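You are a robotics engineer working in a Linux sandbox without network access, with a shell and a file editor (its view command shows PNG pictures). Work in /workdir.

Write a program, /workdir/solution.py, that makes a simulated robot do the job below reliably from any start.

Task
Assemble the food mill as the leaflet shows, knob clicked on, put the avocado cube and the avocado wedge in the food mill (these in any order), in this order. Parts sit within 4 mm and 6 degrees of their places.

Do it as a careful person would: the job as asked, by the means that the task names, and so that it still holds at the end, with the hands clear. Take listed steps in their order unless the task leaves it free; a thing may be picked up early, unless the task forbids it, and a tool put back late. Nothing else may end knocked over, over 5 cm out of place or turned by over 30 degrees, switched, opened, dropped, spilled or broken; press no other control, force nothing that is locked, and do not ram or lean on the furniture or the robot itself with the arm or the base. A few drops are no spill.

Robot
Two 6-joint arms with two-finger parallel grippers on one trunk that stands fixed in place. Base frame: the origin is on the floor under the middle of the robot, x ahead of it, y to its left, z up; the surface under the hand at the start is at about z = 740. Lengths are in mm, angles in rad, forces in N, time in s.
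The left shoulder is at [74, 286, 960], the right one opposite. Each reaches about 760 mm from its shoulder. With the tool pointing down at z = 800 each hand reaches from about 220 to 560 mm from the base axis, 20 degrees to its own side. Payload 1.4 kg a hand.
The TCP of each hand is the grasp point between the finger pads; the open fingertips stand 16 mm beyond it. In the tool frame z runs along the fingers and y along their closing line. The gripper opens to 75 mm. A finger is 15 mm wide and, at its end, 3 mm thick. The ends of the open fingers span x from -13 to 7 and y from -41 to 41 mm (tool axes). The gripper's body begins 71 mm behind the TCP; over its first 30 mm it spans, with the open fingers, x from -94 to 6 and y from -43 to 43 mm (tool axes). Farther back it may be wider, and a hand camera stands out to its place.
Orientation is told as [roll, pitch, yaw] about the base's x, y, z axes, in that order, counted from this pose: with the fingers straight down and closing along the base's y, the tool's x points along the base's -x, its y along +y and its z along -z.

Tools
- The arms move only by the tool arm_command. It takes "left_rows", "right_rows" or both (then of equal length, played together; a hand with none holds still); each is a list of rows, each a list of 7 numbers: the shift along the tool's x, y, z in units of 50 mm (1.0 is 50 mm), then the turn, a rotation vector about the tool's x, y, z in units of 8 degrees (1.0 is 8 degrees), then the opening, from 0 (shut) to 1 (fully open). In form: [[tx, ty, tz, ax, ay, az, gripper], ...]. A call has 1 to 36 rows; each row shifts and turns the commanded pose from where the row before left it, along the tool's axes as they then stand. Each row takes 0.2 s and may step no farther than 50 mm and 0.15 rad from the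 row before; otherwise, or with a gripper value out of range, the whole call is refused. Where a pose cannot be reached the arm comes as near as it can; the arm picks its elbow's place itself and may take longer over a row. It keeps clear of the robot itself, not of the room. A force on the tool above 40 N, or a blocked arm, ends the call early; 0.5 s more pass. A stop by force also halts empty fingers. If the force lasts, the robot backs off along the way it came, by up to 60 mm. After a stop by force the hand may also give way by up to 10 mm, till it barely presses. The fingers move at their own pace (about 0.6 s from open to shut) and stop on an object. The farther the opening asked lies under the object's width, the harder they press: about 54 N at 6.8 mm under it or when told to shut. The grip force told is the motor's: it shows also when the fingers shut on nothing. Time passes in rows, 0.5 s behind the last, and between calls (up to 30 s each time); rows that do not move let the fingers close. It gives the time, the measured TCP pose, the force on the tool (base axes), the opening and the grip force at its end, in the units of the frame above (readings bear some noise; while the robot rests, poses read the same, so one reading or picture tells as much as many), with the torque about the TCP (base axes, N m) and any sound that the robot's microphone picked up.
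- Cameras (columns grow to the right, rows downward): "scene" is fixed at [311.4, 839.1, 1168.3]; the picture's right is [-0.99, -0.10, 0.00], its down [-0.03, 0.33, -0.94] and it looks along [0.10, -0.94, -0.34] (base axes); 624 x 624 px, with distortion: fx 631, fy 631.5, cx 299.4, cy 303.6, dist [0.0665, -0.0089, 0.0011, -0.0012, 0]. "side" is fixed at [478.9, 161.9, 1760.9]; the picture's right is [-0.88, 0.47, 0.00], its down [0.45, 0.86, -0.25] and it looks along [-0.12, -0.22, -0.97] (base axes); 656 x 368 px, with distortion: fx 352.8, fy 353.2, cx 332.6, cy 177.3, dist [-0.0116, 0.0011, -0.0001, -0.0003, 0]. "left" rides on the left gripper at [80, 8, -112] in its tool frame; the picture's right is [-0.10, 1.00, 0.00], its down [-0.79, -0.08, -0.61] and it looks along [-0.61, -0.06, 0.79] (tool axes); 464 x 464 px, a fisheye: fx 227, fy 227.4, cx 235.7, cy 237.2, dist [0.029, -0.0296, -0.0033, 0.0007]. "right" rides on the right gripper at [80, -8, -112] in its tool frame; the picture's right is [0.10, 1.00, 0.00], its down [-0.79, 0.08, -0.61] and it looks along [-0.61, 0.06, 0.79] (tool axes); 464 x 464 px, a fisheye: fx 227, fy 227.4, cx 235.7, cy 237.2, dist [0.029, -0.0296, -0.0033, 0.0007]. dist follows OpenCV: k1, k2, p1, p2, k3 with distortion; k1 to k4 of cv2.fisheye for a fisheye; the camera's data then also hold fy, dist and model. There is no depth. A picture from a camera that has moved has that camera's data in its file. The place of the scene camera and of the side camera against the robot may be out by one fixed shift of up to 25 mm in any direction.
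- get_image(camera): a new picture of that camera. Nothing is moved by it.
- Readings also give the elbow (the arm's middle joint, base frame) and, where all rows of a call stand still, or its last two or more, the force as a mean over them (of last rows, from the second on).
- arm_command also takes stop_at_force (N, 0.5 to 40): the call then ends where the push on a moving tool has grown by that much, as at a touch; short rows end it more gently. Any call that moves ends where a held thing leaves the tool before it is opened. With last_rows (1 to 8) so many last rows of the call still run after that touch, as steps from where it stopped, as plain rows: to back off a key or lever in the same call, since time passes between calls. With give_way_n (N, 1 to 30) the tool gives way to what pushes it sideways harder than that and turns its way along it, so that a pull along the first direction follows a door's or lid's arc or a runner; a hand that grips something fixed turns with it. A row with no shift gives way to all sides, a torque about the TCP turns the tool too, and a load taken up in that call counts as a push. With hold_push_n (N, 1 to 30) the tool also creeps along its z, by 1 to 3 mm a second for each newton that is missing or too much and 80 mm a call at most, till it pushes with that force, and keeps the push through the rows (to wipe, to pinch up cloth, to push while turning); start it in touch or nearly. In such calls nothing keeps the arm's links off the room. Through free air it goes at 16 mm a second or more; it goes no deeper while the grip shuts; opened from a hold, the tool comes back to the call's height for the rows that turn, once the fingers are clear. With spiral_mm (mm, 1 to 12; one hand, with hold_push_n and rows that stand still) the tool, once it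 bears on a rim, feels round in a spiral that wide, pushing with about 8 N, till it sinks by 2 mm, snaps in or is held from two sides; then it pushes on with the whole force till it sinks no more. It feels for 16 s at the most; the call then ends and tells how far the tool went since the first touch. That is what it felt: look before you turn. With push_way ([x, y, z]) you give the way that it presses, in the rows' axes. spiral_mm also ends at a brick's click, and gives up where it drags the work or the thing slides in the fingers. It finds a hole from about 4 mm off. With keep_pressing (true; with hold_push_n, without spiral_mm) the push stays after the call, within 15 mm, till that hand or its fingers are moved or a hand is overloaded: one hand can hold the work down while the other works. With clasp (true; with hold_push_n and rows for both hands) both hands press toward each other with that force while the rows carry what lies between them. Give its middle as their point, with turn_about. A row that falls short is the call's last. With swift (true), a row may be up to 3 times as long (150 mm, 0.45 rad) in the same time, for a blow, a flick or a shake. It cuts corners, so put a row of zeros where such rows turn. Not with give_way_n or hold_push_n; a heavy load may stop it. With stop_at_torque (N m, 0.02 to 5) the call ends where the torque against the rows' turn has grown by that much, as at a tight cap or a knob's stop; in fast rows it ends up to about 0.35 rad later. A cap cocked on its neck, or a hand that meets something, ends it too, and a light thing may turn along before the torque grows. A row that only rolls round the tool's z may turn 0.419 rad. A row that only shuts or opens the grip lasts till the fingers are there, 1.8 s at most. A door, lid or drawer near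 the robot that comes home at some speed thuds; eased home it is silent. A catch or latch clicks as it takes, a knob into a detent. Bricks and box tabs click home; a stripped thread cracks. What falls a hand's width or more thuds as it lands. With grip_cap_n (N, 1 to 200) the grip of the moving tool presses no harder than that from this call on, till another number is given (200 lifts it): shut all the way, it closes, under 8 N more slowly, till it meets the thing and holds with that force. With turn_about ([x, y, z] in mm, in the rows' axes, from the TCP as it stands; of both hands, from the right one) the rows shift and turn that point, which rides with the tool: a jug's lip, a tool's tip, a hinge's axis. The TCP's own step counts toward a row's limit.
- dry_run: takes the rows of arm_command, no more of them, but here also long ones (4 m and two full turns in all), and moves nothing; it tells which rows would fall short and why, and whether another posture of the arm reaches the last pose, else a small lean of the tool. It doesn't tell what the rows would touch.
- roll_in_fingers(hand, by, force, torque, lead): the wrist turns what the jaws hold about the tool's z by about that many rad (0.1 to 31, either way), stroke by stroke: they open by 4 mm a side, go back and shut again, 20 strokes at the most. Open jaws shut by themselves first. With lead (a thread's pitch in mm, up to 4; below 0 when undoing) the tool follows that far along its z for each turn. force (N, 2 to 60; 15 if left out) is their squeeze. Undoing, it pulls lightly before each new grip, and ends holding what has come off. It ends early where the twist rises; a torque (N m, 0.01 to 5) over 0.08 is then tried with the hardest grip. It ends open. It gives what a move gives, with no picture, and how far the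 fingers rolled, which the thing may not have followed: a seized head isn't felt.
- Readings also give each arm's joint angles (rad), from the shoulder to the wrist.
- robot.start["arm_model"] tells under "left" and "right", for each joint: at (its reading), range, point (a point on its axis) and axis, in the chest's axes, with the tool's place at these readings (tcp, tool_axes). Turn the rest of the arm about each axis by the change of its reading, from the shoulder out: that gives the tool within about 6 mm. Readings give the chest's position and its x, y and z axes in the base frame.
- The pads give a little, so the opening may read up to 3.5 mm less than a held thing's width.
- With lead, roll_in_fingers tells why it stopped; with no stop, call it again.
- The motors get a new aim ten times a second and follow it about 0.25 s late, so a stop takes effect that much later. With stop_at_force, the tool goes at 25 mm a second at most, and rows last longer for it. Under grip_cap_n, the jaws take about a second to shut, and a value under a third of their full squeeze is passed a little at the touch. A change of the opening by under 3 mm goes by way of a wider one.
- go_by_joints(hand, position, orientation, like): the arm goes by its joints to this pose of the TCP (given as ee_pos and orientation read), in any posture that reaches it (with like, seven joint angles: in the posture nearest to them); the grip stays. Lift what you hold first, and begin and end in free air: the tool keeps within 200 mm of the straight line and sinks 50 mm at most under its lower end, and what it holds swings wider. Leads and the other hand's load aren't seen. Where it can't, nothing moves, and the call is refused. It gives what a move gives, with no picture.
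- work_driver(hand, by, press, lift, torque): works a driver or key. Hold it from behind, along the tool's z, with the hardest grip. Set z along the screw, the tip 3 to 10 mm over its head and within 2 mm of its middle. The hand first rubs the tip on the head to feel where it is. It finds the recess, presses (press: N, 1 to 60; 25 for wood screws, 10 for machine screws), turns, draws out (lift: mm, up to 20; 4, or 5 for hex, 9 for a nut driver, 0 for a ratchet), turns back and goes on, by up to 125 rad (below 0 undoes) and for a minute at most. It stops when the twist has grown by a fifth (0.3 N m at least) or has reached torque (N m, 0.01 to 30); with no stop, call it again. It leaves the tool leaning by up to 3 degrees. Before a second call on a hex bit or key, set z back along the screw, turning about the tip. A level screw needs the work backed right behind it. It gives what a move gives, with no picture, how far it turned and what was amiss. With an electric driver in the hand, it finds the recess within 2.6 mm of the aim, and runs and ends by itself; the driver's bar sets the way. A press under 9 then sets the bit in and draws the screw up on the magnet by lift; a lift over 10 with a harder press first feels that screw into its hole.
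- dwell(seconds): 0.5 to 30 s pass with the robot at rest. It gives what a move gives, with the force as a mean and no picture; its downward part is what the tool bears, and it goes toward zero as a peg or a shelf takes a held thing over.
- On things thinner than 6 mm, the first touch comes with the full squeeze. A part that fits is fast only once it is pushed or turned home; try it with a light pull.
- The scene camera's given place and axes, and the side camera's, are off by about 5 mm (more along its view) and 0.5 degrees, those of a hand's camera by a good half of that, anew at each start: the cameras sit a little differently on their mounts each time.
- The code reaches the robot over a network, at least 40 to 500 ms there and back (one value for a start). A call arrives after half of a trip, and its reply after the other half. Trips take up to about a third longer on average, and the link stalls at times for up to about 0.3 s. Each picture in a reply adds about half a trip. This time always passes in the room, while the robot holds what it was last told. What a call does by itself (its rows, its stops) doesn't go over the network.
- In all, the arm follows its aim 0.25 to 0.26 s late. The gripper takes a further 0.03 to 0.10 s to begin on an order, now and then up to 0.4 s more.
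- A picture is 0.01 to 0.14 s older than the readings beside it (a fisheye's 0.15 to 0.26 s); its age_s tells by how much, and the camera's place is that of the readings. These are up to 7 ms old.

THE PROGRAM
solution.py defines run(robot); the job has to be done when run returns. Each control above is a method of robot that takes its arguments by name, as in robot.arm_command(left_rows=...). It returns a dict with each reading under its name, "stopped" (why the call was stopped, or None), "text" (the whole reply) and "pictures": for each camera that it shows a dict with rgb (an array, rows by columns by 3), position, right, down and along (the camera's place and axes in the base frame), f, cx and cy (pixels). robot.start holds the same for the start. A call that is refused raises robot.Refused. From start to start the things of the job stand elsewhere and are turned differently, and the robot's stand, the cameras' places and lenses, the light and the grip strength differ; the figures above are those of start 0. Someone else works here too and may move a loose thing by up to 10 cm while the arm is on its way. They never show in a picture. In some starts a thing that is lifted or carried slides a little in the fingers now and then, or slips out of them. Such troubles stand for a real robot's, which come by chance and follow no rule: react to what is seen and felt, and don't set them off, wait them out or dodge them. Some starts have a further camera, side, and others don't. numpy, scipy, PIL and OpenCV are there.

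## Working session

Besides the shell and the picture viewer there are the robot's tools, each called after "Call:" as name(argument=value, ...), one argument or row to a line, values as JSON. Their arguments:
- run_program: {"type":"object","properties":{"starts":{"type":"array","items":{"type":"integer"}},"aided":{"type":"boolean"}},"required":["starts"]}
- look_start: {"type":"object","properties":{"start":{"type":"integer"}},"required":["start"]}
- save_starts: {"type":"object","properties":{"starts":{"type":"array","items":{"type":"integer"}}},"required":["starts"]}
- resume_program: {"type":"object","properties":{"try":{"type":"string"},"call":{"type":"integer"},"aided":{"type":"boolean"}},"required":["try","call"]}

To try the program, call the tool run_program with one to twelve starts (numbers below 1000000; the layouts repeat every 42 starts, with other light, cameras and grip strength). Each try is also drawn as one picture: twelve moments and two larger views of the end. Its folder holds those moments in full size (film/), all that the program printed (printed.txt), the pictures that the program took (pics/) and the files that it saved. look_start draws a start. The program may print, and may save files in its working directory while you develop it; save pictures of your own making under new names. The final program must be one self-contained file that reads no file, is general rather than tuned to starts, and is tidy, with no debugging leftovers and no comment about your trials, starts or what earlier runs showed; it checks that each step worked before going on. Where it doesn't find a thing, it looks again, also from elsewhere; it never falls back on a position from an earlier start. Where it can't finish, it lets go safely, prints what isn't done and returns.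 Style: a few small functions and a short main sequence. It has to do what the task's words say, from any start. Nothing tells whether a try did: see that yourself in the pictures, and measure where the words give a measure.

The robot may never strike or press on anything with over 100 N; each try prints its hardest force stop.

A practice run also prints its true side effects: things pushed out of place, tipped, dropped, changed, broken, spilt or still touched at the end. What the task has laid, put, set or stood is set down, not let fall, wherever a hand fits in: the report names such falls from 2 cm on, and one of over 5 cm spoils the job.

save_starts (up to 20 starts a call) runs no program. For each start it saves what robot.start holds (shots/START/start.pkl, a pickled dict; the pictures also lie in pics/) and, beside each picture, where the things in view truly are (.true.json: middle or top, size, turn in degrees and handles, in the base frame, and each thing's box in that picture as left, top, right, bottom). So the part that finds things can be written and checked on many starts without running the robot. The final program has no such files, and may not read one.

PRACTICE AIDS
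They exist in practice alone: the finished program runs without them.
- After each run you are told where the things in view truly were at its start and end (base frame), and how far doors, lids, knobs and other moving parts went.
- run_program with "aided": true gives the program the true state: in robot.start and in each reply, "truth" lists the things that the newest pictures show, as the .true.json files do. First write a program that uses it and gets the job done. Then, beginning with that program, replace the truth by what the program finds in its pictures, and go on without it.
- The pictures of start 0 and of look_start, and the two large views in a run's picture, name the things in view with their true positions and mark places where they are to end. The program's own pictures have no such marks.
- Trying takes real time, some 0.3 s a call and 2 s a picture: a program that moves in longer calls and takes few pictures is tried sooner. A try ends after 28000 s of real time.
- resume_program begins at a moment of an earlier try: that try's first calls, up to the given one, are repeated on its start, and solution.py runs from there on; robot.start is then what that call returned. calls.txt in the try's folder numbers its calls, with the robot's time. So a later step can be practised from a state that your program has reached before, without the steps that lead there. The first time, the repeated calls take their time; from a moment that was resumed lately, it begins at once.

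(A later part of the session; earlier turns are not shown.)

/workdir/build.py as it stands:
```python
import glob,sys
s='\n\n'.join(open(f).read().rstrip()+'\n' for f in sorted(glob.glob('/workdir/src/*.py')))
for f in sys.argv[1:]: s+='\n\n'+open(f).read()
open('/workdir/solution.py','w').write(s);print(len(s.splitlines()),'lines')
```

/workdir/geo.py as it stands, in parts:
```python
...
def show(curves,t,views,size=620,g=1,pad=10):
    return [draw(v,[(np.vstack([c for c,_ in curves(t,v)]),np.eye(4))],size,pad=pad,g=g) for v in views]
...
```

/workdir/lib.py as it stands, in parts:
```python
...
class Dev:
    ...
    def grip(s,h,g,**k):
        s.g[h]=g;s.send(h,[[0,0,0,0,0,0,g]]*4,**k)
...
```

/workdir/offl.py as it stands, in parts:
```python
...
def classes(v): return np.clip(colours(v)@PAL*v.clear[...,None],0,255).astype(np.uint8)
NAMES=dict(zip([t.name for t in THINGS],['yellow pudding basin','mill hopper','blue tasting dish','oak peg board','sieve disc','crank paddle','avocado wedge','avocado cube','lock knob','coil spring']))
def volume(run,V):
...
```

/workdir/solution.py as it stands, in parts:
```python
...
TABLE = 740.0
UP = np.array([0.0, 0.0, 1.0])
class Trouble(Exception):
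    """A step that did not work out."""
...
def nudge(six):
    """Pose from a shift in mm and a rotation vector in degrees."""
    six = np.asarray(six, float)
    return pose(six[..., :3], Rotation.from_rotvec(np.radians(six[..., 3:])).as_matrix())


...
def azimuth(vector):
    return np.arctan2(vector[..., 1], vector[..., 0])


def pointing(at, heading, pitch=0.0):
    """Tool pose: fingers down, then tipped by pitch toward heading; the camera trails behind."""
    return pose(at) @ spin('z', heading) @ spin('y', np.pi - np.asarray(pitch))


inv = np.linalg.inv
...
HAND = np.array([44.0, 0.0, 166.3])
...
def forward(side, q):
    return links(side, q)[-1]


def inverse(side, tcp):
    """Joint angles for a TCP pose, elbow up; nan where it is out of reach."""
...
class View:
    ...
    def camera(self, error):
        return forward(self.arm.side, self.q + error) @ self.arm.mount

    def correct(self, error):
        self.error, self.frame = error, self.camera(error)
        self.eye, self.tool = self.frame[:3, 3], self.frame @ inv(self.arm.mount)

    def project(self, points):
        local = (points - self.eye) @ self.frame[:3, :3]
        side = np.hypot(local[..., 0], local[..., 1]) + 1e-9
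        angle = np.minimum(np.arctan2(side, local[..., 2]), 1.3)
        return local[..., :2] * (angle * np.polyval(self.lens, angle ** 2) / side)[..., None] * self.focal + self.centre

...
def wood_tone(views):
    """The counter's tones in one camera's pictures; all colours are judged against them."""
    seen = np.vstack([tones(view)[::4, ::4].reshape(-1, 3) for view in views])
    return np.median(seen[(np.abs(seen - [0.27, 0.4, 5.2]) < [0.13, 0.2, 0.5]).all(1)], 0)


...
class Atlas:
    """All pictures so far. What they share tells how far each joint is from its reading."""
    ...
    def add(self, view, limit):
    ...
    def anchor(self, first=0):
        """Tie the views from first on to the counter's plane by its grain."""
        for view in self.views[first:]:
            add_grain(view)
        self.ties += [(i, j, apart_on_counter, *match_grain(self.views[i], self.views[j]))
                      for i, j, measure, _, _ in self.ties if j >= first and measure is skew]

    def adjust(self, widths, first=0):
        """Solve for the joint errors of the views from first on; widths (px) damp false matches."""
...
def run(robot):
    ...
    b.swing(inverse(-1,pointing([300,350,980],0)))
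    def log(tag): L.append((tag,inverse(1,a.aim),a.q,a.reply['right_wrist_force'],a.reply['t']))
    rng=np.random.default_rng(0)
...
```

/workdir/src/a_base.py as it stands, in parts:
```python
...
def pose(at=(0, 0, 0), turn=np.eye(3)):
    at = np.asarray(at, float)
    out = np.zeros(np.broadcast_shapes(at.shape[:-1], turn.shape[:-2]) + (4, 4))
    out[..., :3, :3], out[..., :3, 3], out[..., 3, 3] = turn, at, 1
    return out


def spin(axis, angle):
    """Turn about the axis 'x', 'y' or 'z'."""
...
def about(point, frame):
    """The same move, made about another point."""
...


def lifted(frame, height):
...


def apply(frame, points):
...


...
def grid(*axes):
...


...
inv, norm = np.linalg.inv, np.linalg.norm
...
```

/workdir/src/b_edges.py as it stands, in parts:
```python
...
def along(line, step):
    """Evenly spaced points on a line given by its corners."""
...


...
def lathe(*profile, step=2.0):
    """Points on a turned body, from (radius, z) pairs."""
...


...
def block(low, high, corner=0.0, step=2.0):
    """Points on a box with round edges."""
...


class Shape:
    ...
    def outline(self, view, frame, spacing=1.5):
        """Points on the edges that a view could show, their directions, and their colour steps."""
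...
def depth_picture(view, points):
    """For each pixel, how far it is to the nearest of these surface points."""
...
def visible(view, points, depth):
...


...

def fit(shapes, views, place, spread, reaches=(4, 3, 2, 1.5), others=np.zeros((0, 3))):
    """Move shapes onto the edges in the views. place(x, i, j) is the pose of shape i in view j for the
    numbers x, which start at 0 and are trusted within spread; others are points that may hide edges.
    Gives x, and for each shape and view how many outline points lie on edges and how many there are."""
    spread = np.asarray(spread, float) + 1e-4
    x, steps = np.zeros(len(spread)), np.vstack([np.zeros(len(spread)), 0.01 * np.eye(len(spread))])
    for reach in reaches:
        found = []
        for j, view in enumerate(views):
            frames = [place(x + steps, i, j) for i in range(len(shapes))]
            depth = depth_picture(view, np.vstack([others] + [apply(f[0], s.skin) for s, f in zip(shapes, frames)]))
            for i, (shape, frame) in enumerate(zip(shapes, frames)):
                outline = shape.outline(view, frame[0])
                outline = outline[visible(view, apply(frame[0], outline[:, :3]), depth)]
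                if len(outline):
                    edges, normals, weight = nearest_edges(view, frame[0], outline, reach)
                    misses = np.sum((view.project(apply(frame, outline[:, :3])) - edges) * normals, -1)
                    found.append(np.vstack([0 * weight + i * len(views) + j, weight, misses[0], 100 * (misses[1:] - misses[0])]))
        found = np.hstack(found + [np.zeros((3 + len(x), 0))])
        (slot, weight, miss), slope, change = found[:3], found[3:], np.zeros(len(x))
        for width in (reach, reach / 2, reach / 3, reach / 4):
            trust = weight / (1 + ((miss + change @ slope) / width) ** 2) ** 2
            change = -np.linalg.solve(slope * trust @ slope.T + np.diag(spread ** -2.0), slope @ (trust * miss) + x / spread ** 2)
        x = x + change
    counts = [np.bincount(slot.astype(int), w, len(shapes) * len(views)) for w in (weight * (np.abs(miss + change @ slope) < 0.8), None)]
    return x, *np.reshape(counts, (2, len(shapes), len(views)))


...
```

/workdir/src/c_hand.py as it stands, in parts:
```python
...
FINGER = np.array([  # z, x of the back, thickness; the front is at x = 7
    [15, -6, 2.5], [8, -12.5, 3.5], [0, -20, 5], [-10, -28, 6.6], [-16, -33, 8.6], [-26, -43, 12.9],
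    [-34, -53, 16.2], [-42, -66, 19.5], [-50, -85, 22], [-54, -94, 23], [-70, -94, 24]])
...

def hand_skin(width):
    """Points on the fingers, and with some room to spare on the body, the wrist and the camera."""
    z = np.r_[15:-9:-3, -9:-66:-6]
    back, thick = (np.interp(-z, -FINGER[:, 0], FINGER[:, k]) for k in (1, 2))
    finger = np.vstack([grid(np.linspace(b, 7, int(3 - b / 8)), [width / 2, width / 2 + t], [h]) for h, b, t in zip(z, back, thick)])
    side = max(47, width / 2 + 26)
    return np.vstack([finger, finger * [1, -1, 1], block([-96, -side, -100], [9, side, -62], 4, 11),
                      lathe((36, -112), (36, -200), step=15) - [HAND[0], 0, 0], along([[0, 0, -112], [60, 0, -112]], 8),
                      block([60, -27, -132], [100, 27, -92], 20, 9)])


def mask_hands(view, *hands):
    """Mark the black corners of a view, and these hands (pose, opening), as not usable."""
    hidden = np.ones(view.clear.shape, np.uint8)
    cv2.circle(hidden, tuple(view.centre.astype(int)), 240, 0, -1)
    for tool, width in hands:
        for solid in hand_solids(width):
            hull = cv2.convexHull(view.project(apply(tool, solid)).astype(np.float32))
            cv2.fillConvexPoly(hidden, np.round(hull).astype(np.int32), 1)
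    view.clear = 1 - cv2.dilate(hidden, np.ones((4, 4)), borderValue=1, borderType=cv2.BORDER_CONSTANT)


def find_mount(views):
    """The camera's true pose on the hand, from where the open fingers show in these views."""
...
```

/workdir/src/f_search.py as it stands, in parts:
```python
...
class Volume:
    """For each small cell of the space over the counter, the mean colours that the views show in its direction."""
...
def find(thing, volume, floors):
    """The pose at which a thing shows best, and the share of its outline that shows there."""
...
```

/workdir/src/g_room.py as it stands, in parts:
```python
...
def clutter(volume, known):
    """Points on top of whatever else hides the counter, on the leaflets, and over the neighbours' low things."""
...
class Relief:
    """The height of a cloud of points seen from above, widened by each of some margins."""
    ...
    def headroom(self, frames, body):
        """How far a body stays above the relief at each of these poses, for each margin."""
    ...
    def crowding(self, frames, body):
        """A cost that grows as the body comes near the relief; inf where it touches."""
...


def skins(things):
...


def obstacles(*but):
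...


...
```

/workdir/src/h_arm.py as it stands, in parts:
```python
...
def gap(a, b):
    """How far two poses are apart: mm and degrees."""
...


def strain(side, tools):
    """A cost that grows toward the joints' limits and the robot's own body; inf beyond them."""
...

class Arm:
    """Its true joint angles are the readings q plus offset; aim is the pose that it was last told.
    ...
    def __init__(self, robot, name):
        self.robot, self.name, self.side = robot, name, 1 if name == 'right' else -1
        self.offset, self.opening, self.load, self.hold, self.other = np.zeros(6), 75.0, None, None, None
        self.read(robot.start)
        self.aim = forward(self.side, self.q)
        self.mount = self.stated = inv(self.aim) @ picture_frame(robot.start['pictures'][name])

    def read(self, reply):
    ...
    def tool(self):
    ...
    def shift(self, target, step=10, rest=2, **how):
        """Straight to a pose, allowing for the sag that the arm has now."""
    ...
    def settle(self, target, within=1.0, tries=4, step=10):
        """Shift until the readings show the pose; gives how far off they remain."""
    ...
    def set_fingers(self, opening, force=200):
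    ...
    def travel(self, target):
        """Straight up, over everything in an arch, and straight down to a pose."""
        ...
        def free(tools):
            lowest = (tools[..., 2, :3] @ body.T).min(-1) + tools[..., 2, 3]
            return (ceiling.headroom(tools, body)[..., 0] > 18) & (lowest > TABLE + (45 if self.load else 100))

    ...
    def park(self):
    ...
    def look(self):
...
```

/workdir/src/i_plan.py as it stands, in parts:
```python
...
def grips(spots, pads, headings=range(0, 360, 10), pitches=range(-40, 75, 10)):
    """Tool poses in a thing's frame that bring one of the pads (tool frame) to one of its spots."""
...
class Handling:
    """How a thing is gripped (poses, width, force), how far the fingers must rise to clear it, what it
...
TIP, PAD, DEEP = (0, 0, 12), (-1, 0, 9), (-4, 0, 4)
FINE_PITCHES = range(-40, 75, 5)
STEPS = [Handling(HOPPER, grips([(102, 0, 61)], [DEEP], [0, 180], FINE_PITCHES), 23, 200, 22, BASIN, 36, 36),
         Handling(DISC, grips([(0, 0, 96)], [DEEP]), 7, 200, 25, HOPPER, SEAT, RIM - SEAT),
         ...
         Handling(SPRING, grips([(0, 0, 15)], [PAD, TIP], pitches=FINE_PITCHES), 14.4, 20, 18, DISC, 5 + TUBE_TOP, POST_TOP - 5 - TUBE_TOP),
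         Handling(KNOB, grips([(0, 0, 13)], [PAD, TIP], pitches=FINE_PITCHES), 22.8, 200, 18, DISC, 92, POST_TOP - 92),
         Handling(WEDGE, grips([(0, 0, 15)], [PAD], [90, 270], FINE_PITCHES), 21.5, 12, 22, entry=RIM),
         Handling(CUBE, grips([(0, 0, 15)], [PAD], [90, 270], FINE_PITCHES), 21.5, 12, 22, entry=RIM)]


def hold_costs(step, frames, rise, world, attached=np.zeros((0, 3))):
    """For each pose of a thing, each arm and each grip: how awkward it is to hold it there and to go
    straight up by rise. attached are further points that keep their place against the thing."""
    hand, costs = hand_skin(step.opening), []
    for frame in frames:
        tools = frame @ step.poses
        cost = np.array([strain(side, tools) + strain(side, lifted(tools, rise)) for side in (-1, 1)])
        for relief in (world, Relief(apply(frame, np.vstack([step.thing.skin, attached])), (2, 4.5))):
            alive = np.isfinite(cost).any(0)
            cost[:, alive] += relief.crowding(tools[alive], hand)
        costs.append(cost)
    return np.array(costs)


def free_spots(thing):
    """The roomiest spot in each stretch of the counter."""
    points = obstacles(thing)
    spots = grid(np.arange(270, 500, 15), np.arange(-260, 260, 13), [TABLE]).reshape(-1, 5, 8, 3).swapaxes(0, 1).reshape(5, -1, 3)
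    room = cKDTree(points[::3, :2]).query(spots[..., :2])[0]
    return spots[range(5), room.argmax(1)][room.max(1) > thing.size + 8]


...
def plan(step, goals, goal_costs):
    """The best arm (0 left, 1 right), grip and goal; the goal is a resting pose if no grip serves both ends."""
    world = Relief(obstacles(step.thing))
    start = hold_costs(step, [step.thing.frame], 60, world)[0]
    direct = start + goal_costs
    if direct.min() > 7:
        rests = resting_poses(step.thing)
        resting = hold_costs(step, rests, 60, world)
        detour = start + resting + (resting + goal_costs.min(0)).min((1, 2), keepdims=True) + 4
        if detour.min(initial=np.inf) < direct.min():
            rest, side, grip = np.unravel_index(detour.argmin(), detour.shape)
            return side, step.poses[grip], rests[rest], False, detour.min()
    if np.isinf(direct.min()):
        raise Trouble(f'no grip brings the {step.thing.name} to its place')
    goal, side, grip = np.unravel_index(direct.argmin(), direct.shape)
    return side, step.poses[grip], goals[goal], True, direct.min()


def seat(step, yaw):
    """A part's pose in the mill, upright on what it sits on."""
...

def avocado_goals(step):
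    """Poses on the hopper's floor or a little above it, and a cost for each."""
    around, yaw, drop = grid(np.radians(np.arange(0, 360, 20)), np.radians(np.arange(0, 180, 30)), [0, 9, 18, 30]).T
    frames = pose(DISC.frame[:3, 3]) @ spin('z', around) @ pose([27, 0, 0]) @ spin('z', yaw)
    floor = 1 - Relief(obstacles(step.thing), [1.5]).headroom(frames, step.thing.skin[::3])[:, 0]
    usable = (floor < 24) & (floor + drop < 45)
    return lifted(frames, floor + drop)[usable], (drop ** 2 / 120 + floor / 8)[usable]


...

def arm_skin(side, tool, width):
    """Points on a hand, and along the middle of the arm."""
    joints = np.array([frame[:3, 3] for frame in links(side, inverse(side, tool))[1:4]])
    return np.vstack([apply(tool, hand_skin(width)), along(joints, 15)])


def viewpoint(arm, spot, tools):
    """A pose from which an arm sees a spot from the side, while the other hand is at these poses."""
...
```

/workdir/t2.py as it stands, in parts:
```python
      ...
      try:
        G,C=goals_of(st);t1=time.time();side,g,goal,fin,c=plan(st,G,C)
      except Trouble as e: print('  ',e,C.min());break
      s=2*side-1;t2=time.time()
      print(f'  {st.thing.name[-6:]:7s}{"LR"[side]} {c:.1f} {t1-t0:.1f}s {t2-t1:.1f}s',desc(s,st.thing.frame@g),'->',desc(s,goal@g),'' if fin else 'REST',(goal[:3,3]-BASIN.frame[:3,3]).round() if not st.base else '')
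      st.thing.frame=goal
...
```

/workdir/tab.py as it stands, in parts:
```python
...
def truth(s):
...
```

```bash
cd /workdir; python3 - <<'E'
p='src/i_plan.py';s=open(p).read()
a=s.index('def hold_costs');b=s.index('def free_spots')
s=s[:a]+'''def hold_costs(step, frames, rise, crowding):
    """For each pose of a thing, each arm and each grip: how awkward it is to hold it there and to go straight up by rise."""
    tools, hand = frames[:, None] @ step.poses, hand_skin(step.opening)
    cost = np.stack([strain(side, tools) + strain(side, lifted(tools, rise)) for side in (-1, 1)], 1)
    _, firsts, tilts = np.unique(np.round(frames[:, 2, :3], 3) + 0, axis=0, return_index=True, return_inverse=True)
    own = [Relief(apply(frames[i], step.thing.skin), (2, 4.5)).crowding(lifted(tools[i], 0.01), hand) for i in firsts]
    cost += np.array(own)[tilts.ravel(), None]
    alive = np.isfinite(cost).any(1)
    cost.swapaxes(1, 2)[alive] += crowding(tools[alive], hand)[:, None]
    return cost


'''+s[b:]
s=s.replace("lifted(tools[i], 0.01)","tools[i]")
s=s.replace("start = hold_costs(step, [step.thing.frame], 60, world)[0]","start = hold_costs(step, step.thing.frame[None], 60, world.crowding)[0]")
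s=s.replace("hold_costs(step, rests, 60, world)","hold_costs(step, rests, 60, world.crowding)")
a=s.index('def avocado_goals');b=s.index('def arm_skin')
s=s[:a]+'''def seat_goals(step):
    """A part's poses in the mill, and the cost of holding it there for each pose, arm and grip."""
    goals = seat(step, np.radians(np.arange(0, 360, 10)))
    return goals, hold_costs(step, goals, step.entry + 12, Relief(obstacles(step.thing)).crowding)


def avocado_goals(step):
    """The same for poses in which a piece of avocado touches the hopper's inside; low ones cost least."""
    around, out, yaw, tilt = grid(range(0, 360, 15), [27, 32, 37], [70, 90, 110], [0, 17, 34]).T
    goals = (pose(DISC.frame[:3, 3]) @ spin('z', np.radians(around)) @ pose(np.outer(out, [1, 0, 0]))
             @ spin('z', np.radians(yaw)) @ spin('x', -np.radians(tilt)) @ pose(-step.thing.middle))
    world = Relief(obstacles(step.thing), [1.5, 4.5])
    heights = 1 - world.headroom(goals, step.thing.skin[::3])[:, 0]
    goals, heights = lifted(goals, heights)[heights < 48], heights[heights < 48]

    def drop(tools, hand):
        height = np.maximum(2 - world.headroom(tools, hand)[:, 1], 0)
        return np.where(height < 20, height / 5, np.inf)

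    return goals, hold_costs(step, goals, step.entry, drop) + heights[:, None, None] / 5 - 5


'''+s[b:]
s=s.replace('''Handling(KNOB, grips([(0, 0, 13)], [PAD, TIP], pitches=FINE_PITCHES), 22.8''','''Handling(KNOB, np.vstack([grips([(0, 0, 13)], [PAD, TIP], pitches=FINE_PITCHES), FACE_GRIPS]), 22.8''')
s=s.replace('''STEPS = [''','''FACE_GRIPS = pose(KNOB.middle) @ spin('x', np.pi / 2) @ grips([(0, 0, 0)], [PAD, TIP], [0, 180], range(0, 360, 10))
STEPS = [''')
s=s.replace("Handling(WEDGE, grips([(0, 0, 15)], [PAD], [90, 270], FINE_PITCHES)","Handling(WEDGE, grips([(0, -7, 16), (0, 7, 16)], [PAD], [90, 270], range(-35, 50, 10))")
s=s.replace("Handling(CUBE, grips([(0, 0, 15)], [PAD], [90, 270], FINE_PITCHES)","Handling(CUBE, grips([(0, 0, 16)], [PAD], [90, 270], range(-35, 50, 5))")
open(p,'w').write(s)
E
sed -i 's/G,C=goals_of(st)/G,C=(seat_goals if st.base else avocado_goals)(st)/; s/(goal\[:3,3\]-BASIN.frame\[:3,3\]).round()/(apply(goal,st.thing.middle[None])[0]-DISC.frame[:3,3]).round()/' t2.py; python3 t2.py 0 12 | cut -c1-170
```

```text
008_start126 [426.84  -2.09]
  hopper L 0.9 0.1s 0.0s h79 p-35 q[-0.3  0.9  1.4  1.1  1.   1. ] -> h-150 p-35 q[ 1.2  0.9  1.3  1.   2.2 -1.4]  
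  disc   R 0.0 0.6s 0.1s h61 p30 q[ 0.2  0.8  1.3  0.7  1.2 -0.8] -> h-10 p30 q[0.8 0.6 1.4 0.8 2.  0.9]  
  paddle R 6.4 0.3s 0.1s h75 p-9 q[ 0.3  0.7  1.7  0.9  1.7 -1. ] -> h10 p40 q[0.8 0.5 1.9 0.1 1.9 0.5]  
  spring L 0.4 2.4s 0.2s h-83 p25 q[ 1.2  0.7  1.9  0.2  1.5 -0.2] -> h-90 p25 q[ 0.6  0.7  1.3  0.9  1.2 -0.9]  
  knob   L 0.0 2.5s 0.2s h-35 p35 q[ 0.8  0.4  2.4 -0.3  1.7  0.2] -> h-0 p35 q[0.8 0.5 1.6 0.6 2.  0.7]  
   wedge R 5.6 0.1s 0.0s h9 p25 q[ 0.4  0.1  2.8 -0.2  1.7  0.2] -> h45 p8 q[ 0.7  0.8  1.3  0.9  1.6 -0.1]  [-26. -26.  47.]
  o cube R 5.6 0.2s 0.0s h-3 p25 q[ 0.1  0.   2.9 -0.2  1.6  0.1] -> h-45 p25 q[0.8 0.9 1.2 1.1 2.  1.6]  [-23.  23.  24.]
008_start47 [380.97 112.  ]
  hopper R 0.0 0.1s 0.0s h88 p60 q[ 0.9  1.1  1.1 -0.1  1.1 -0.3] -> h40 p60 q[ 1.1  0.3  2.5 -0.7  1.9  0.2]  
  disc   L 0.0 0.7s 0.1s h-20 p40 q[0.6 0.9 1.3 0.3 1.7 0.2] -> h-60 p40 q[ 0.4  0.1  2.2  0.2  1.2 -0.5]  
  paddle L 0.4 0.4s 0.1s h4 p28 q[0.9 0.9 1.4 0.6 2.  0.9] -> h-0 p30 q[0.6 0.3 2.2 0.3 1.9 0.5]  
  spring R 0.4 3.0s 0.2s h69 p50 q[ 0.6  1.1  1.2  0.1  1.1 -0.4] -> h30 p50 q[1.  0.5 1.8 0.  1.9 0.3]  
   no grip brings the knob to its place 0.0
   wedge R 4.2 0.2s 0.0s h92 p-5 q[ 0.8  0.5  2.1  0.6  1.6 -0.8] -> h105 p29 q[ 0.9  1.   0.9  0.9  1.2 -0.9]  [-10.  36.  39.]
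  o cube R 2.3 0.3s 0.0s h80 p35 q[ 0.5  0.1  2.8 -0.2  1.1 -0.8] -> h15 p35 q[1.  0.7 1.6 0.4 2.  0.7]  [-26.  -7.  31.]
008_start50 [439.62 -29.67]
  hopper L 0.0 0.1s 0.0s h-9 p10 q[0.4 0.3 2.2 0.5 1.6 0.3] -> h-80 p10 q[ 0.6  0.7  1.4  0.9  1.4 -0.8]  
  disc   R 0.0 0.5s 0.1s h56 p30 q[ 0.2  0.7  1.5  0.6  1.2 -0.8] -> h-10 p30 q[0.7 0.6 1.5 0.7 2.  0.8]  
  paddle L 3.4 0.3s 0.1s h-96 p6 q[ 1.1  0.8  1.5  0.7  1.6 -0.5] -> h-20 p60 q[ 0.8  0.6  2.1 -0.5  2.   0.3]  
  spring L 0.4 2.2s 0.2s h-60 p50 q[ 1.3  1.1  1.2 -0.1  1.8  0.2] -> h-70 p50 q[ 0.6  0.5  1.8  0.   1.1 -0.4]  
  knob   R 4.1 2.1s 1.0s h-9 p16 q[0.2 0.3 2.5 0.1 1.6 0.3] -> h21 p16 q[1.  0.6 1.9 0.3 1.7 0.6] REST 
  knob   R 0.1 2.3s 0.2s h110 p-15 q[ 1.2  1.   1.4  0.9  1.8 -0.7] -> h20 p70 q[ 0.7  0.3  2.4 -0.8  1.9  0.1]  
   wedge L 9.1 0.1s 0.2s h-163 p-5 q[ 1.3  1.1  1.   1.1  1.7 -1.5] -> h-105 p29 q[ 0.7  0.9  1.   0.9  1.1 -1.1]  [-10. -36.  43.]
  o cube R 3.8 0.3s 0.0s h7 p-0 q[0.3 0.3 2.4 0.4 1.6 0.2] -> h-15 p0 q[0.6 0.9 1.2 1.1 1.6 0.9]  [-36.  10.  37.]
008_start51 [447.1   42.89]
  hopper L 0.0 0.1s 0.0s h18 p5 q[0.1 0.5 2.  0.6 1.6 0.4] -> h-70 p5 q[ 0.5  0.6  1.6  0.9  1.5 -0.7]  
  disc   R 0.0 0.5s 0.1s h-19 p40 q[0.4 0.8 1.3 0.4 2.  0.6] -> h30 p40 q[0.8 0.6 1.6 0.3 1.7 0.2]  
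  paddle R 3.4 0.4s 0.1s h12 p8 q[0.2 0.9 1.2 0.8 1.4 0. ] -> h30 p70 q[ 0.8  0.6  2.2 -0.9  1.8  0.1]  
  spring R 0.4 2.6s 0.3s h89 p35 q[ 0.8  0.5  2.2 -0.   1.2 -0.7] -> h-0 p35 q[0.8 0.7 1.3 0.7 2.  0.7]  
  knob   L 0.4 2.7s 0.3s h-36 p45 q[ 0.4  1.1  1.2  0.1  1.4 -0.2] -> h-60 p45 q[ 0.5  0.3  1.9  0.2  1.2 -0.4]  
   wedge L 4.7 0.2s 0.0s h20 p35 q[1.2 1.1 1.  1.  2.2 1.5] -> h15 p1 q[0.6 0.8 1.2 1.1 1.6 0.8]  [-36. -10.  39.]
  o cube R 7.1 0.3s 0.2s h9 p25 q[ 0.4  0.3  2.6 -0.1  1.7  0.2] -> h90 p25 q[ 0.6  0.8  1.3  0.8  1.2 -0.9]  [  0. -37.  37.]
008_start58 [418.52 128.25]
  hopper L 0.0 0.1s 0.0s h78 p15 q[-0.4  0.3  2.2  0.5  1.8  1. ] -> h20 p15 q[0.3 0.8 1.2 0.9 1.7 0.6]  
  disc   L 0.0 0.6s 0.1s h-11 p40 q[0.8 0.9 1.3 0.4 2.  0.5] -> h-60 p40 q[ 0.3  0.2  2.1  0.3  1.1 -0.6]  
   no grip brings the paddle to its place 0.4
  spring L 0.4 2.5s 0.2s h-50 p45 q[1.  1.1 1.2 0.1 1.7 0.1] -> h-50 p45 q[ 0.3  0.1  2.3  0.   1.2 -0.4]  
  knob   L 0.0 2.3s 0.2s h-51 p30 q[0.9 1.  1.3 0.4 1.6 0. ] -> h-0 p30 q[0.5 0.2 1.9 0.5 1.8 0.5]  
   wedge L 3.3 0.2s 0.0s h-92 p35 q[ 1.2  0.7  1.9 -0.   1.3 -0.3] -> h-0 p1 q[0.4 0.6 1.6 0.9 1.6 0.4]  [-37.   0.  38.]
  o cube L 2.4 0.4s 0.0s h-103 p30 q[ 1.1  0.8  1.6  0.3  1.2 -0.6] -> h30 p64 q[ 0.7  0.5  2.2 -0.2  2.6  0.9]  [28. 16. 22.]
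008_start59 [472.76 -66.73]
  hopper R 0.2 0.1s 0.0s h66 p45 q[ 1.   1.1  1.   0.3  1.4 -0.1] -> h-0 p45 q[0.5 0.8 1.5 0.2 1.9 0.4]  
  disc   R 0.0 0.4s 0.1s h-33 p30 q[0.2 0.7 1.4 0.6 1.9 0.7] -> h10 p30 q[0.6 0.5 1.6 0.5 1.8 0.3]  
  paddle R 10.5 0.3s 0.3s h30 p28 q[ 0.   0.2  2.6 -0.1  1.4 -0.4] -> h60 p28 q[ 0.9  0.6  2.   0.1  1.5 -0.1] REST 
  paddle L 6.4 0.3s 0.1s h-107 p-17 q[ 1.1  0.7  1.9  0.5  2.  -0.9] -> h-20 p50 q[ 0.8  0.7  1.7 -0.1  1.9  0.3]  
  spring R 0.7 1.8s 0.2s h-77 p35 q[-0.1  0.3  2.6  0.1  2.1  1.2] -> h-10 p35 q[0.6 0.5 1.6 0.5 2.  0.7]  
  knob   R 0.0 1.8s 0.2s h30 p20 q[-0.   0.9  1.4  0.6  1.4 -0.5] -> h-10 p20 q[0.5 0.7 1.2 1.  1.8 0.7]  
   wedge L 8.2 0.1s 0.1s h-136 p5 q[ 1.1  1.2  0.8  1.1  1.5 -1.3] -> h14 p5 q[0.7 0.7 1.8 0.6 1.6 1. ] REST [-143.  106.  -28.]
   wedge R 2.7 0.1s 0.0s h14 p45 q[ 1.1  0.6  2.2 -0.2  2.1  0.7] -> h-0 p11 q[0.5 0.7 1.4 0.8 1.7 0.5]  [-37.   0.  38.]
  o cube R 5.7 0.2s 0.0s h32 p35 q[ 0.8  0.2  2.7 -0.4  1.7  0.2] -> h75 p35 q[ 0.3  0.6  1.7  0.4  1.1 -0.9]  [ -8. -31.  36.]
008_start65 [392.28 -89.52]
  hopper L 0.0 0.1s 0.0s h-70 p5 q[ 0.3  0.7  1.7  0.8  1.5 -0.9] -> h-60 p5 q[ 0.8  0.7  1.4  0.9  1.6 -0.2]  
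  disc   R 0.0 0.6s 0.0s h37 p40 q[ 0.   0.9  1.3  0.4  1.2 -0.5] -> h-0 p40 q[0.7 0.2 2.1 0.2 2.  0.6]  
   no grip brings the paddle to its place 0.0010020188515369045
   no grip brings the spring to its place 0.4
  knob   R 0.0 2.6s 0.1s h16 p50 q[ 0.2  1.   1.4 -0.2  1.5 -0. ] -> h10 p50 q[ 0.7  0.   2.3 -0.   2.   0.4]  
   wedge R 3.6 0.2s 0.0s h13 p35 q[-0.2  0.3  2.5 -0.3  1.3 -0.3] -> h-15 p1 q[0.5 0.6 1.6 0.9 1.6 0.8]  [-36.  10.  39.]
  o cube R 0.6 0.4s 0.0s h2 p40 q[ 0.1  0.3  2.7 -0.6  1.6  0. ] -> h75 p23 q[ 0.4  0.4  2.   0.5  1.3 -0.8]  [ -8. -31.  26.]
008_start67 [440.44  90.57]
  hopper L 0.4 0.1s 0.0s h90 p20 q[-0.2  0.6  1.7  0.7  1.9  1.4] -> h-90 p20 q[ 0.7  0.8  1.2  0.9  1.3 -0.9]  
  disc   R 0.0 0.5s 0.1s h70 p40 q[ 1.1  0.2  2.3 -0.1  1.5 -0.1] -> h60 p40 q[ 0.8  0.7  1.5  0.3  1.4 -0.2]  
  paddle R 4.7 0.4s 0.1s h74 p3 q[ 0.4  0.4  2.2  0.5  1.5 -0.9] -> h20 p50 q[ 0.9  0.7  1.7 -0.1  2.   0.4]  
  spring R 0.4 2.2s 0.2s h90 p40 q[ 0.9  0.7  2.  -0.1  1.2 -0.5] -> h10 p40 q[0.9 0.7 1.3 0.5 2.  0.6]  
  knob   R 0.0 2.2s 0.2s h-13 p35 q[ 0.3  0.4  2.5 -0.3  1.9  0.4] -> h20 p35 q[0.9 0.7 1.2 0.6 1.9 0.4]  
   wedge L 2.9 0.1s 0.0s h-57 p45 q[ 1.2  0.6  2.3 -0.5  1.7  0.1] -> h-45 p11 q[ 0.5  0.6  1.7  0.7  1.5 -0.3]  [-26.  26.  38.]
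  o cube L 1.3 0.3s 0.0s h-69 p15 q[1.3 0.8 1.6 0.5 1.6 0.1] -> h45 p15 q[0.6 0.7 1.5 0.9 1.8 1.4]  [-23. -23.  29.]
008_start69 [543.36 -15.32]
   no grip brings the hopper to its place 0.0
  disc   R 0.0 0.6s 0.1s h38 p51 q[ 0.1  0.8  1.4  0.1  1.1 -0.4] -> h30 p50 q[1.  0.7 1.6 0.  2.  0.4]  
  paddle L 3.5 0.3s 0.1s h-60 p54 q[ 1.   1.   1.5 -0.2  1.1 -0.1] -> h-80 p0 q[ 0.5  0.6  1.8  0.8  1.6 -0.9]  
  spring L 0.4 2.5s 0.2s h-40 p10 q[0.7 0.9 1.3 0.7 1.6 0. ] -> h-70 p10 q[ 0.4  0.4  1.8  0.8  1.4 -0.8]  
  knob   R 0.0 2.7s 0.2s h44 p35 q[-0.1  0.4  2.4 -0.1  1.1 -0.7] -> h40 p35 q[1.  0.8 1.2 0.5 1.7 0.2]  
   wedge L 4.9 0.1s 0.0s h-23 p15 q[0.9 1.  1.1 0.7 1.7 0.5] -> h-45 p32 q[ 0.4  0.4  2.2  0.1  1.4 -0.3]  [ 26. -26.  47.]
  o cube L 3.4 0.2s 0.0s h-34 p25 q[1.  0.9 1.3 0.5 1.8 0.4] -> h30 p25 q[0.6 0.4 2.2 0.3 2.  1. ]  [-28. -16.  26.]
008_start73 [334.32  31.99]
  hopper L 0.0 0.1s 0.0s h7 p15 q[0.2 0.6 1.7 0.6 1.7 0.3] -> h-0 p15 q[0.6 0.7 1.3 0.8 1.7 0.6]  
  disc   R 0.0 0.7s 0.1s h54 p40 q[ 0.2  0.9  1.3  0.5  1.1 -0.6] -> h20 p40 q[1.  0.3 2.  0.3 2.  0.5]  
  paddle R 3.5 0.4s 0.1s h-36 p16 q[0.  0.2 2.6 0.  1.5 0.6] -> h30 p70 q[ 1.1  0.5  2.5 -1.   2.1  0.2]  
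  spring R 0.7 3.0s 0.2s h-61 p10 q[0.2 0.8 1.5 0.8 1.7 1.3] -> h50 p10 q[0.9 0.7 1.3 1.  1.6 0. ]  
  knob   R 0.0 2.9s 0.2s h12 p15 q[0.5 0.9 1.5 0.6 1.7 0.3] -> h10 p15 q[0.9 0.6 1.4 1.  1.7 0.7]  
   no grip brings the avocado wedge to its place 2.6987670898437504
  o cube L 6.2 0.5s 0.0s h-65 p25 q[ 0.4  1.2  0.7  0.8  1.3 -0.7] -> h-105 p42 q[ 0.6  0.4  2.   0.4  0.9 -1.1]  [ -8. -31.  34.]
008_start77 [489.77 -63.58]
  hopper L 0.2 0.1s 0.0s h-82 p10 q[ 0.2  0.6  1.8  0.7  1.4 -1.2] -> h-40 p10 q[0.7 0.8 1.2 0.9 1.6 0. ]  
  disc   R 0.0 0.4s 0.1s h43 p50 q[ 0.1  0.9  1.3  0.2  1.1 -0.4] -> h-0 p50 q[0.6 0.4 1.9 0.  2.  0.4]  
  paddle R 0.2 0.3s 0.1s h13 p39 q[ 0.2  0.4  2.3 -0.2  1.6 -0. ] -> h90 p40 q[ 0.4  0.8  1.4  0.7  0.9 -1.1]  
  spring R 0.8 1.5s 0.2s h-32 p45 q[-0.1  0.7  2.1 -0.3  1.9  0.4] -> h30 p45 q[ 0.5  0.4  1.9  0.   1.6 -0. ]  
  knob   R 0.8 1.5s 0.1s h45 p50 q[ 0.3  1.3  0.9  0.2  1.2 -0.3] -> h10 p50 q[ 0.6  0.4  2.  -0.   1.9  0.3]  
   wedge R 4.7 0.1s 0.0s h-2 p-15 q[-0.1  0.7  1.8  0.9  1.6 -0.1] -> h-15 p19 q[0.5 1.  0.9 1.  1.8 0.7]  [ 36. -10.  43.]
  o cube R 7.9 0.2s 0.1s h-14 p-0 q[0.  0.5 2.1 0.5 1.6 0.3] -> h-90 p0 q[0.4 0.8 1.3 1.  1.6 1.9]  [  0. -32.  31.]
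008_start86 [499.28  19.86]
   no grip brings the hopper to its place 0.0
  disc   R 0.0 0.5s 0.1s h-1 p60 q[ 0.4  0.7  1.9 -0.4  1.9  0.2] -> h60 p60 q[ 0.9  0.9  1.4 -0.2  1.4 -0.1]  
  paddle R 0.4 0.3s 0.1s h-4 p58 q[ 0.4  0.5  2.5 -0.8  2.   0.3] -> h30 p60 q[ 1.   1.1  1.3 -0.2  2.   0.3]  
  spring L 0.8 2.2s 0.2s h-42 p55 q[ 1.3  0.9  1.7 -0.3  2.   0.3] -> h10 p55 q[ 0.4  0.2  2.5 -0.4  2.   0.3]  
  knob   L 0.0 2.2s 0.2s h-33 p15 q[1.1 1.  1.3 0.7 1.7 0.5] -> h-60 p15 q[ 0.2  0.5  1.7  0.8  1.4 -0.8]  
   wedge R 6.7 0.1s 0.2s h42 p-15 q[ 0.4  0.7  2.   0.8  1.7 -0.3] -> h-18 p-15 q[0.3 0.8 1.6 0.9 1.4 0.6] REST [ -91. -381.    7.]
   wedge L 2.7 0.1s 0.0s h-18 p45 q[1.1 0.9 1.5 0.1 2.1 0.6] -> h45 p11 q[0.3 0.6 1.8 0.7 1.7 1.1]  [-26. -26.  38.]
  o cube R 14.0 0.2s 0.1s h31 p40 q[-0.1  0.2  2.8 -0.5  1.2 -0.5] -> h70 p40 q[ 0.8  1.1  1.   0.4  1.3 -0.3]  [  0. -37.  41.]
```

```bash
cd /workdir; cat > src/j_steps.py <<'E'
# ---------------------------------------------------------------- looking

SURVEY = [  # for the left hand: x, y, heading, pitch, roll
    (300, 330, 0, -10, 0), (290, 120, -20, -10, 0), (430, 0, -40, 20, 0), (545, 40, -25, 30, 0),
    (550, 140, -15, 30, -80), (540, 360, 10, 22, 0), (400, 290, 70, 20, 0), (380, 380, -80, 20, 0)]
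FIRM, LOOSE, TILTED = np.array([[0.7, 0.7, 0.7, 0.3, 0.3, 1], [4, 4, 1.5, 0.1, 0.1, 6], [4, 4, 3, 6, 6, 6]])


def tour(arms):
    """Pictures from all over the counter, one arm after the other."""
    views = []
    for arm in arms:
        for x, y, *angles in SURVEY:
            heading, pitch, roll = np.radians(angles)
            arm.travel(pointing([x, -arm.side * y, 945], -arm.side * heading, pitch) @ spin('z', arm.side * roll))
            views.append(arm.look())
            views[-1].play = 0.3
        arm.park()
    return views


def calibrate(arms):
    """Learn where the cameras sit, the counter's colour, and how far the joints are from their readings."""
    arms[1].park()
    views, atlas = tour(arms), Atlas()
    for arm in arms:
        own = [view for view in views if view.arm is arm]
        for view in own:
            mask_hands(view)
        arm.mount, arm.wood = find_mount(own[2:6]), wood_tone(own)
        for view in own:
            view.correct(view.error)
            mask_hands(view, (view.tool, view.width))
            atlas.add(view, 30)
    atlas.adjust([8, 4, 2, 1, 0.7])
    atlas.anchor()
    atlas.adjust([6, 4, 2, 1, 0.7, 0.5, 0.5])
    for arm in arms:
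        arm.offset = np.median([view.error for view in views if view.arm is arm], 0)
    return views


def locate(views):
    volume = Volume(views)
    for thing in THINGS:
        thing.frame, share = find(thing, volume, TABLE + np.array([0, 4, 12] if thing.size < 70 else [0]))
    CLUTTER.skin = clutter(volume, skins(THINGS))


def observe(spreads, views, reaches=(5, 4, 3, 2, 1.5)):
    """Fit things (each with how far it may be off) to fresh views, in the first view's reckoning.
    Gives the share of each thing's outline that showed where it should."""
    things, arm, count = list(spreads), views[0].arm, len(spreads)
    centres, starts = [thing.centre for thing in things], [thing.frame for thing in things]
    hands = [apply(view.tool, hand_skin(view.width, 2)) for view in views if view.arm is arm][:1]

    def place(x, i, j):
        x = x.reshape(x.shape[:-1] + (-1, 6))
        drift = x[..., count + j, :] * (j > 0) + x[..., count, :] * (things[i] is not arm.load)
        return about(centres[0], nudge(drift)) @ about(centres[i], nudge(x[..., i, :])) @ starts[i]

    plays = [[2.5 if count > 1 else 0] + [view.play if view.arm is arm else 4 for view in views[1:]]]
    spread = np.vstack([*spreads.values(), np.transpose(plays) * [1, 1, 1, 0.12, 0.12, 0.12]]).ravel()
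    others = obstacles(CLUTTER, *things)
    x, hits, counts = fit(things, views, place, spread, reaches, [others if view.arm is arm else np.vstack([others] + hands) for view in views])
    for i, thing in enumerate(things):
        thing.frame = place(x, i, 0)
    if arm.load:
        arm.hold = inv(arm.tool) @ arm.load.frame
    return dict(zip(things, hits.sum(1) / (counts.sum(1) + 5)))


# ---------------------------------------------------------------- handling

def pick(arm, step, grip):
    thing, views = step.thing, []
    arm.opening = step.opening
    arm.travel(lifted(thing.frame @ grip, step.clear + 40))
    for height in (step.clear, 0):
        views.insert(0, arm.look())
        share = observe({thing: LOOSE if thing.frame[2, 2] > 0.9999 else TILTED}, views)[thing]
        if share < 0.4:
            raise Trouble(f'the {thing.name} is not where it was')
        arm.settle(lifted(thing.frame @ grip, height))
    arm.set_fingers(0, step.force)
    if not step.width - 7 < arm.width < step.width + 4:
        raise Trouble(f'the fingers missed the {thing.name}')
    arm.load, arm.hold = thing, inv(arm.tool) @ thing.frame
    arm.hold[1, 3] -= apply(arm.hold, apply(grip, np.array([PAD])))[0, 1]
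    for _ in range(3):
        arm.shift(lifted(arm.tool, 10))


def let_go(arm, step):
    arm.load = None
    arm.set_fingers(step.opening)
    arm.shift(lifted(arm.tool, step.clear))


def mill_parts(step):
    """The parts that are in the mill before this one."""
    return [BASIN] + [earlier.thing for earlier in STEPS[:min(STEPS.index(step), 5)]]


def insert(arm, step, goal):
    thing, yaw = step.thing, azimuth(goal[:3, 0])
    spreads = {thing: TILTED, **{part: FIRM for part in mill_parts(step)}}
    tools = lifted(goal @ inv(arm.hold), np.linspace(0, step.entry + 14, 4))
    arm.other.travel(viewpoint(arm.other, goal[:3, 3] + step.entry * UP, tools))
    arm.travel(tools[-1])
    for height in (step.entry + 10, step.entry + 3, step.entry + 3):
        observe(spreads, [arm.look(), arm.other.look()])
        arm.settle(lifted(seat(step, yaw), height) @ inv(arm.hold), 0.7)
    for height in np.r_[np.arange(step.entry - 8, 0, -12), 0, -2]:
        arm.shift(lifted(seat(step, yaw), height) @ inv(arm.hold))
        observe(spreads, [arm.look(), arm.other.look()])
    let_go(arm, step)
    observe(spreads, [arm.look(), arm.other.look()])
    arm.other.park()


def bring(arms, step):
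    goals, costs = (seat_goals if step.base else avocado_goals)(step)
    side, grip, goal, final, cost = plan(step, goals, costs)
    arm = arms[side]
    pick(arm, step, grip)
    insert(arm, step, goal)
    arm.park()


def run(robot):
    arms = [Arm(robot, 'left'), Arm(robot, 'right')]
    arms[0].other, arms[1].other = arms[1], arms[0]
    locate(calibrate(arms))
    for step in STEPS[:5]:
        bring(arms, step)
E
python3 - <<'E'
p='/workdir/src/c_hand.py';s=open(p).read()
a=s.index('def hand_skin');b=s.index('def mask_hands')
s=s[:a]+'''def finger_skins(width, step):
    z = np.arange(15, -66, -step)
    back, thick = (np.interp(-z, -FINGER[:, 0], FINGER[:, k]) for k in (1, 2))
    finger = np.vstack([grid(np.linspace(b, 7, int(2 + (7 - b) / step / 2)), [width / 2, width / 2 + t], [h]) for h, b, t in zip(z, back, thick)])
    return np.vstack([finger, finger * [1, -1, 1]])


def hand_skin(width):
    """Points on the fingers, and with some room to spare on the body, the wrist and the camera."""
    side = max(47, width / 2 + 26)
    return np.vstack([finger_skins(width, 4), block([-96, -side, -100], [9, side, -62], 4, 11),
                      lathe((36, -112), (36, -200), step=15) - [HAND[0], 0, 0], along([[0, 0, -112], [60, 0, -112]], 8),
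                      block([60, -27, -132], [100, 27, -92], 20, 9)])


'''+s[b:]
open(p,'w').write(s)
p='/workdir/src/j_steps.py';s=open(p).read()
s=s.replace("hands = [apply(view.tool, hand_skin(view.width, 2)) for view in views if view.arm is arm][:1]","hand = apply(arm.tool, np.vstack([finger_skins(arm.width, 1.2), block([-94, -45, -100], [6, 45, -62])]))")
s=s.replace("np.vstack([others] + hands)","np.vstack([others, hand])")
open(p,'w').write(s)
p='/workdir/src/b_edges.py';s=open(p).read()
s=s.replace("others=np.zeros((0, 3))):","others=None):").replace("others are points that may hide edges.","others are points that may hide edges in each view.")
s=s.replace("np.vstack([others] + [apply(f[0], s.skin) for s, f in zip(shapes, frames)]))","np.vstack((others or [])[j:j + 1] + [apply(f[0], s.skin) for s, f in zip(shapes, frames)]))")
open(p,'w').write(s)
p='/workdir/src/h_arm.py';s=open(p).read()
s=s.replace("lowest > TABLE + (45 if self.load else 100))","lowest > TABLE + (45 if self.load else 100))")
open(p,'w').write(s)
E
cat > dbg.py <<'E'
# development harness: recording, overlays, state for resuming
import pickle, time, traceback, os, json, functools
np.set_printoptions(precision=1, suppress=True, linewidth=200)
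NAMES = dict(zip([t.name for t in THINGS], ['yellow pudding basin', 'mill hopper', 'blue tasting dish', 'oak peg board', 'sieve disc', 'crank paddle', 'avocado wedge', 'avocado cube', 'lock knob', 'coil spring']))
LOG = open('log.txt', 'w', buffering=1)
def note(*a): print(f'[{D.n} {D.t:.0f}s]', *a, file=LOG)
class D: n = 0; t = 0; truth = {}; k = 0; arms = []
class Recorder:
    def __init__(s, robot): s.robot, s.start, s.Refused = robot, robot.start, robot.Refused; s.f = open('rec.pk', 'wb')
    def __getattr__(s, name):
        if name.startswith('__'): raise AttributeError(name)
        def call(**k):
            r = getattr(s.robot, name)(**k); D.n += 1; D.t = r.get('t', D.t)
            for t in r.get('truth') or []: D.truth[t['name']] = t
            if r.get('stopped'): note('STOPPED', r['stopped'])
            for key in r:
                if 'sound' in key or 'heard' in key: note('SOUND', r[key])
            pickle.dump((D.n, name, k, {a: b for a, b in r.items() if a != 'pictures'}), s.f); s.f.flush()
            return r
        return call
def tr(th):
    t = D.truth.get(NAMES[th.name]); b = D.truth.get(NAMES['basin'])
    return f"T{np.array(t['centre'])} y{t['yaw']:.0f} t{t['tilt']}" if t else ''
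def tiltof(F): return np.degrees(np.arccos(np.clip(F[2, 2], -1, 1)))
def draw(view, items, size=400, pad=14, text='', focus=None):
    Dp = depth_picture(view, np.vstack([apply(f, s.skin) for s, f in items]))
    P = [apply(f, s.outline(view, f, 2.0)[:, :3]) for s, f in items]
    A = view.project(apply(items[0][1], items[0][0].skin[::5]))
    P = [view.project(p[visible(view, p, Dp)]) for p in P]
    c = (A.min(0) + A.max(0)) / 2; r = min(232, max(45, (A.max(0) - A.min(0)).max() / 2 + pad)); k = size / 2 / r
    M = np.array([[k, 0, size / 2 - k * c[0]], [0, k, size / 2 - k * c[1]]])
    im = cv2.warpAffine(view.rgb, M, (size, size), flags=cv2.INTER_CUBIC)
    for p, col in zip(P, [(0, 255, 0), (0, 80, 255), (255, 0, 255), (0, 255, 255), (255, 255, 0), (255, 0, 0), (255, 255, 255)] * 3):
        for u in p @ M[:, :2].T + M[:, 2]: cv2.circle(im, (int(u[0] * 4), int(u[1] * 4)), 3, col, -1, cv2.LINE_AA, 2)
    cv2.putText(im, text, (3, 14), 0, 0.5, (0, 255, 255), 1)
    return im
_fit = fit
def fit(shapes, views, place, *a, **k):
    out = _fit(shapes, views, place, *a, **k); D.last = (shapes, views, place, out); return out
def packview(v): return {**{k: x for k, x in v.__dict__.items() if k in ('width', 'play', 'q', 'error', 'frame', 'eye', 'tool', 'focal', 'centre', 'lens')}, 'arm': v.arm.name, 'rgb': cv2.imencode('.png', v.rgb)[1], 'clear': cv2.imencode('.png', v.clear)[1]}
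def state():
    return dict(n=D.n, frames=[t.frame for t in THINGS], clutter=CLUTTER.skin.astype(np.float32), arms=[{k: (v.name if k == 'load' and v else v) for k, v in a.__dict__.items() if k not in ('robot', 'other', 'reply')} for a in D.arms])
def restore(S, arms):
    for t, f in zip(THINGS, S['frames']): t.frame = f
    if 'clutter' in S: CLUTTER.skin = S['clutter']
    for a, d in zip(arms, S['arms']):
        a.__dict__.update(d); a.load = next((t for t in THINGS if t.name == d['load']), None)
_observe = observe
def observe(spreads, views, *a, **k):
    before = {t: t.frame for t in spreads}; D.k += 1
    pickle.dump((dict(state(), clutter=np.zeros((1, 3))), {t.name: s for t, s in spreads.items()}, [packview(v) for v in views], dict(D.truth)), open(f'o{D.k:03d}.pk', 'wb'))
    out = _observe(spreads, views, *a, **k); shapes, vs, place, (x, hits, counts) = D.last
    cv2.imwrite(f'o{D.k:03d}.jpg', np.hstack([draw(v, [(s, place(x, i, j)) for i, s in enumerate(shapes)], text=f'{D.k} {v.arm.name}') for j, v in enumerate(vs[:2])])[..., ::-1])
    th = shapes[0]; rel = th.frame[:3, 3] - (DISC.frame[:3, 3] if DISC in shapes[1:] else shapes[-1].frame[:3, 3])
    note(f'o{D.k}', th.name, 'moved', th.centre - apply(before[th], th.middle[None])[0], f'tilt{tiltof(th.frame):.1f}', f'rel{rel}' if len(shapes) > 1 else f'z{th.frame[2, 3]:.1f}', ' '.join(f'{s.name[:3]}' + '/'.join(f'{h / (c + 1e-9):.2f}({c:.0f})' for h, c in zip(hits[i], counts[i])) for i, s in enumerate(shapes[:1] + shapes[1:]) if i == 0 or i == len(shapes) - 1), tr(th))
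    return out
def traced(f, show):
    @functools.wraps(f)
    def g(*a, **k):
        out = f(*a, **k); m = show(out, *a, **k)
        if m: note(m)
        return out
    return g
def force(a): return np.array(a.reply.get(a.name + '_mean force', a.reply[a.name + '_wrist_force']))
Arm.settle = traced(Arm.settle, lambda o, a, t, *x, **k: f'  settle {a.tool[:3, 3] - t[:3, 3]} {gap(a.tool, t)[1]:.1f}deg F{force(a)}')
Arm.shift = traced(Arm.shift, lambda o, a, t, *x, **k: f'    shift {a.tool[:3, 3] - t[:3, 3]} z{a.tool[2, 3]:.1f} lag{forward(a.side, a.q)[:3, 3] - a.aim[:3, 3]} F{force(a)} w{a.width}')
Arm.travel = traced(Arm.travel, lambda o, a, t, *x, **k: f'  travel {a.name} {t[:3, 3]} off {a.tool[:3, 3] - t[:3, 3]} {gap(a.tool, t)[1]:.1f}deg' if norm(a.tool[:3, 3] - t[:3, 3]) > 9 or a.load else '')
Arm.set_fingers = traced(Arm.set_fingers, lambda o, a, *x, **k: f"  fingers {a.width} {a.reply[a.name + '_finger_force']}N")
def desc(side, tool): return f"h{np.degrees(azimuth(-tool[:3, 0])):.0f} p{np.degrees(np.arctan2(-tool[2, 0], -tool[2, 2])):.0f} q{inverse(side, tool)}"
plan = traced(plan, lambda o, st, *x: f'PLAN {st.thing.name} {"LR"[o[0]]} {desc(2 * o[0] - 1, st.thing.frame @ o[1])} -> {desc(2 * o[0] - 1, o[2] @ o[1])} {o[3:]}')
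_init = Arm.__init__
def init(a, *x): _init(a, *x); D.arms.append(a)
Arm.__init__ = init
_bring = bring
def bring(arms, step, *a):
    pickle.dump(state(), open(f'state{D.n}.pk', 'wb')); note('==== BRING', step.thing.name); return _bring(arms, step, *a)
_locate = locate
def locate(views, *a):
    pickle.dump((state(), [packview(v) for v in views], dict(D.truth)), open(f'survey{D.n}.pk', 'wb')); out = _locate(views, *a)
    for t in THINGS: note('  found', t.name, t.centre, f'{tiltof(t.frame):.0f}', tr(t))
    return out
_run = run
def run(robot):
    robot = Recorder(robot)
    try: (resumed if 'resumed' in globals() else _run)(robot)
    except Exception: note(traceback.format_exc()); print(traceback.format_exc()[-300:])
    pickle.dump(state(), open(f'state{D.n}.pk', 'wb'))
E
python3 build.py dbg.py; python3 -c "
import solution"; rm -f log.txt
```

```text
1256 lines
```

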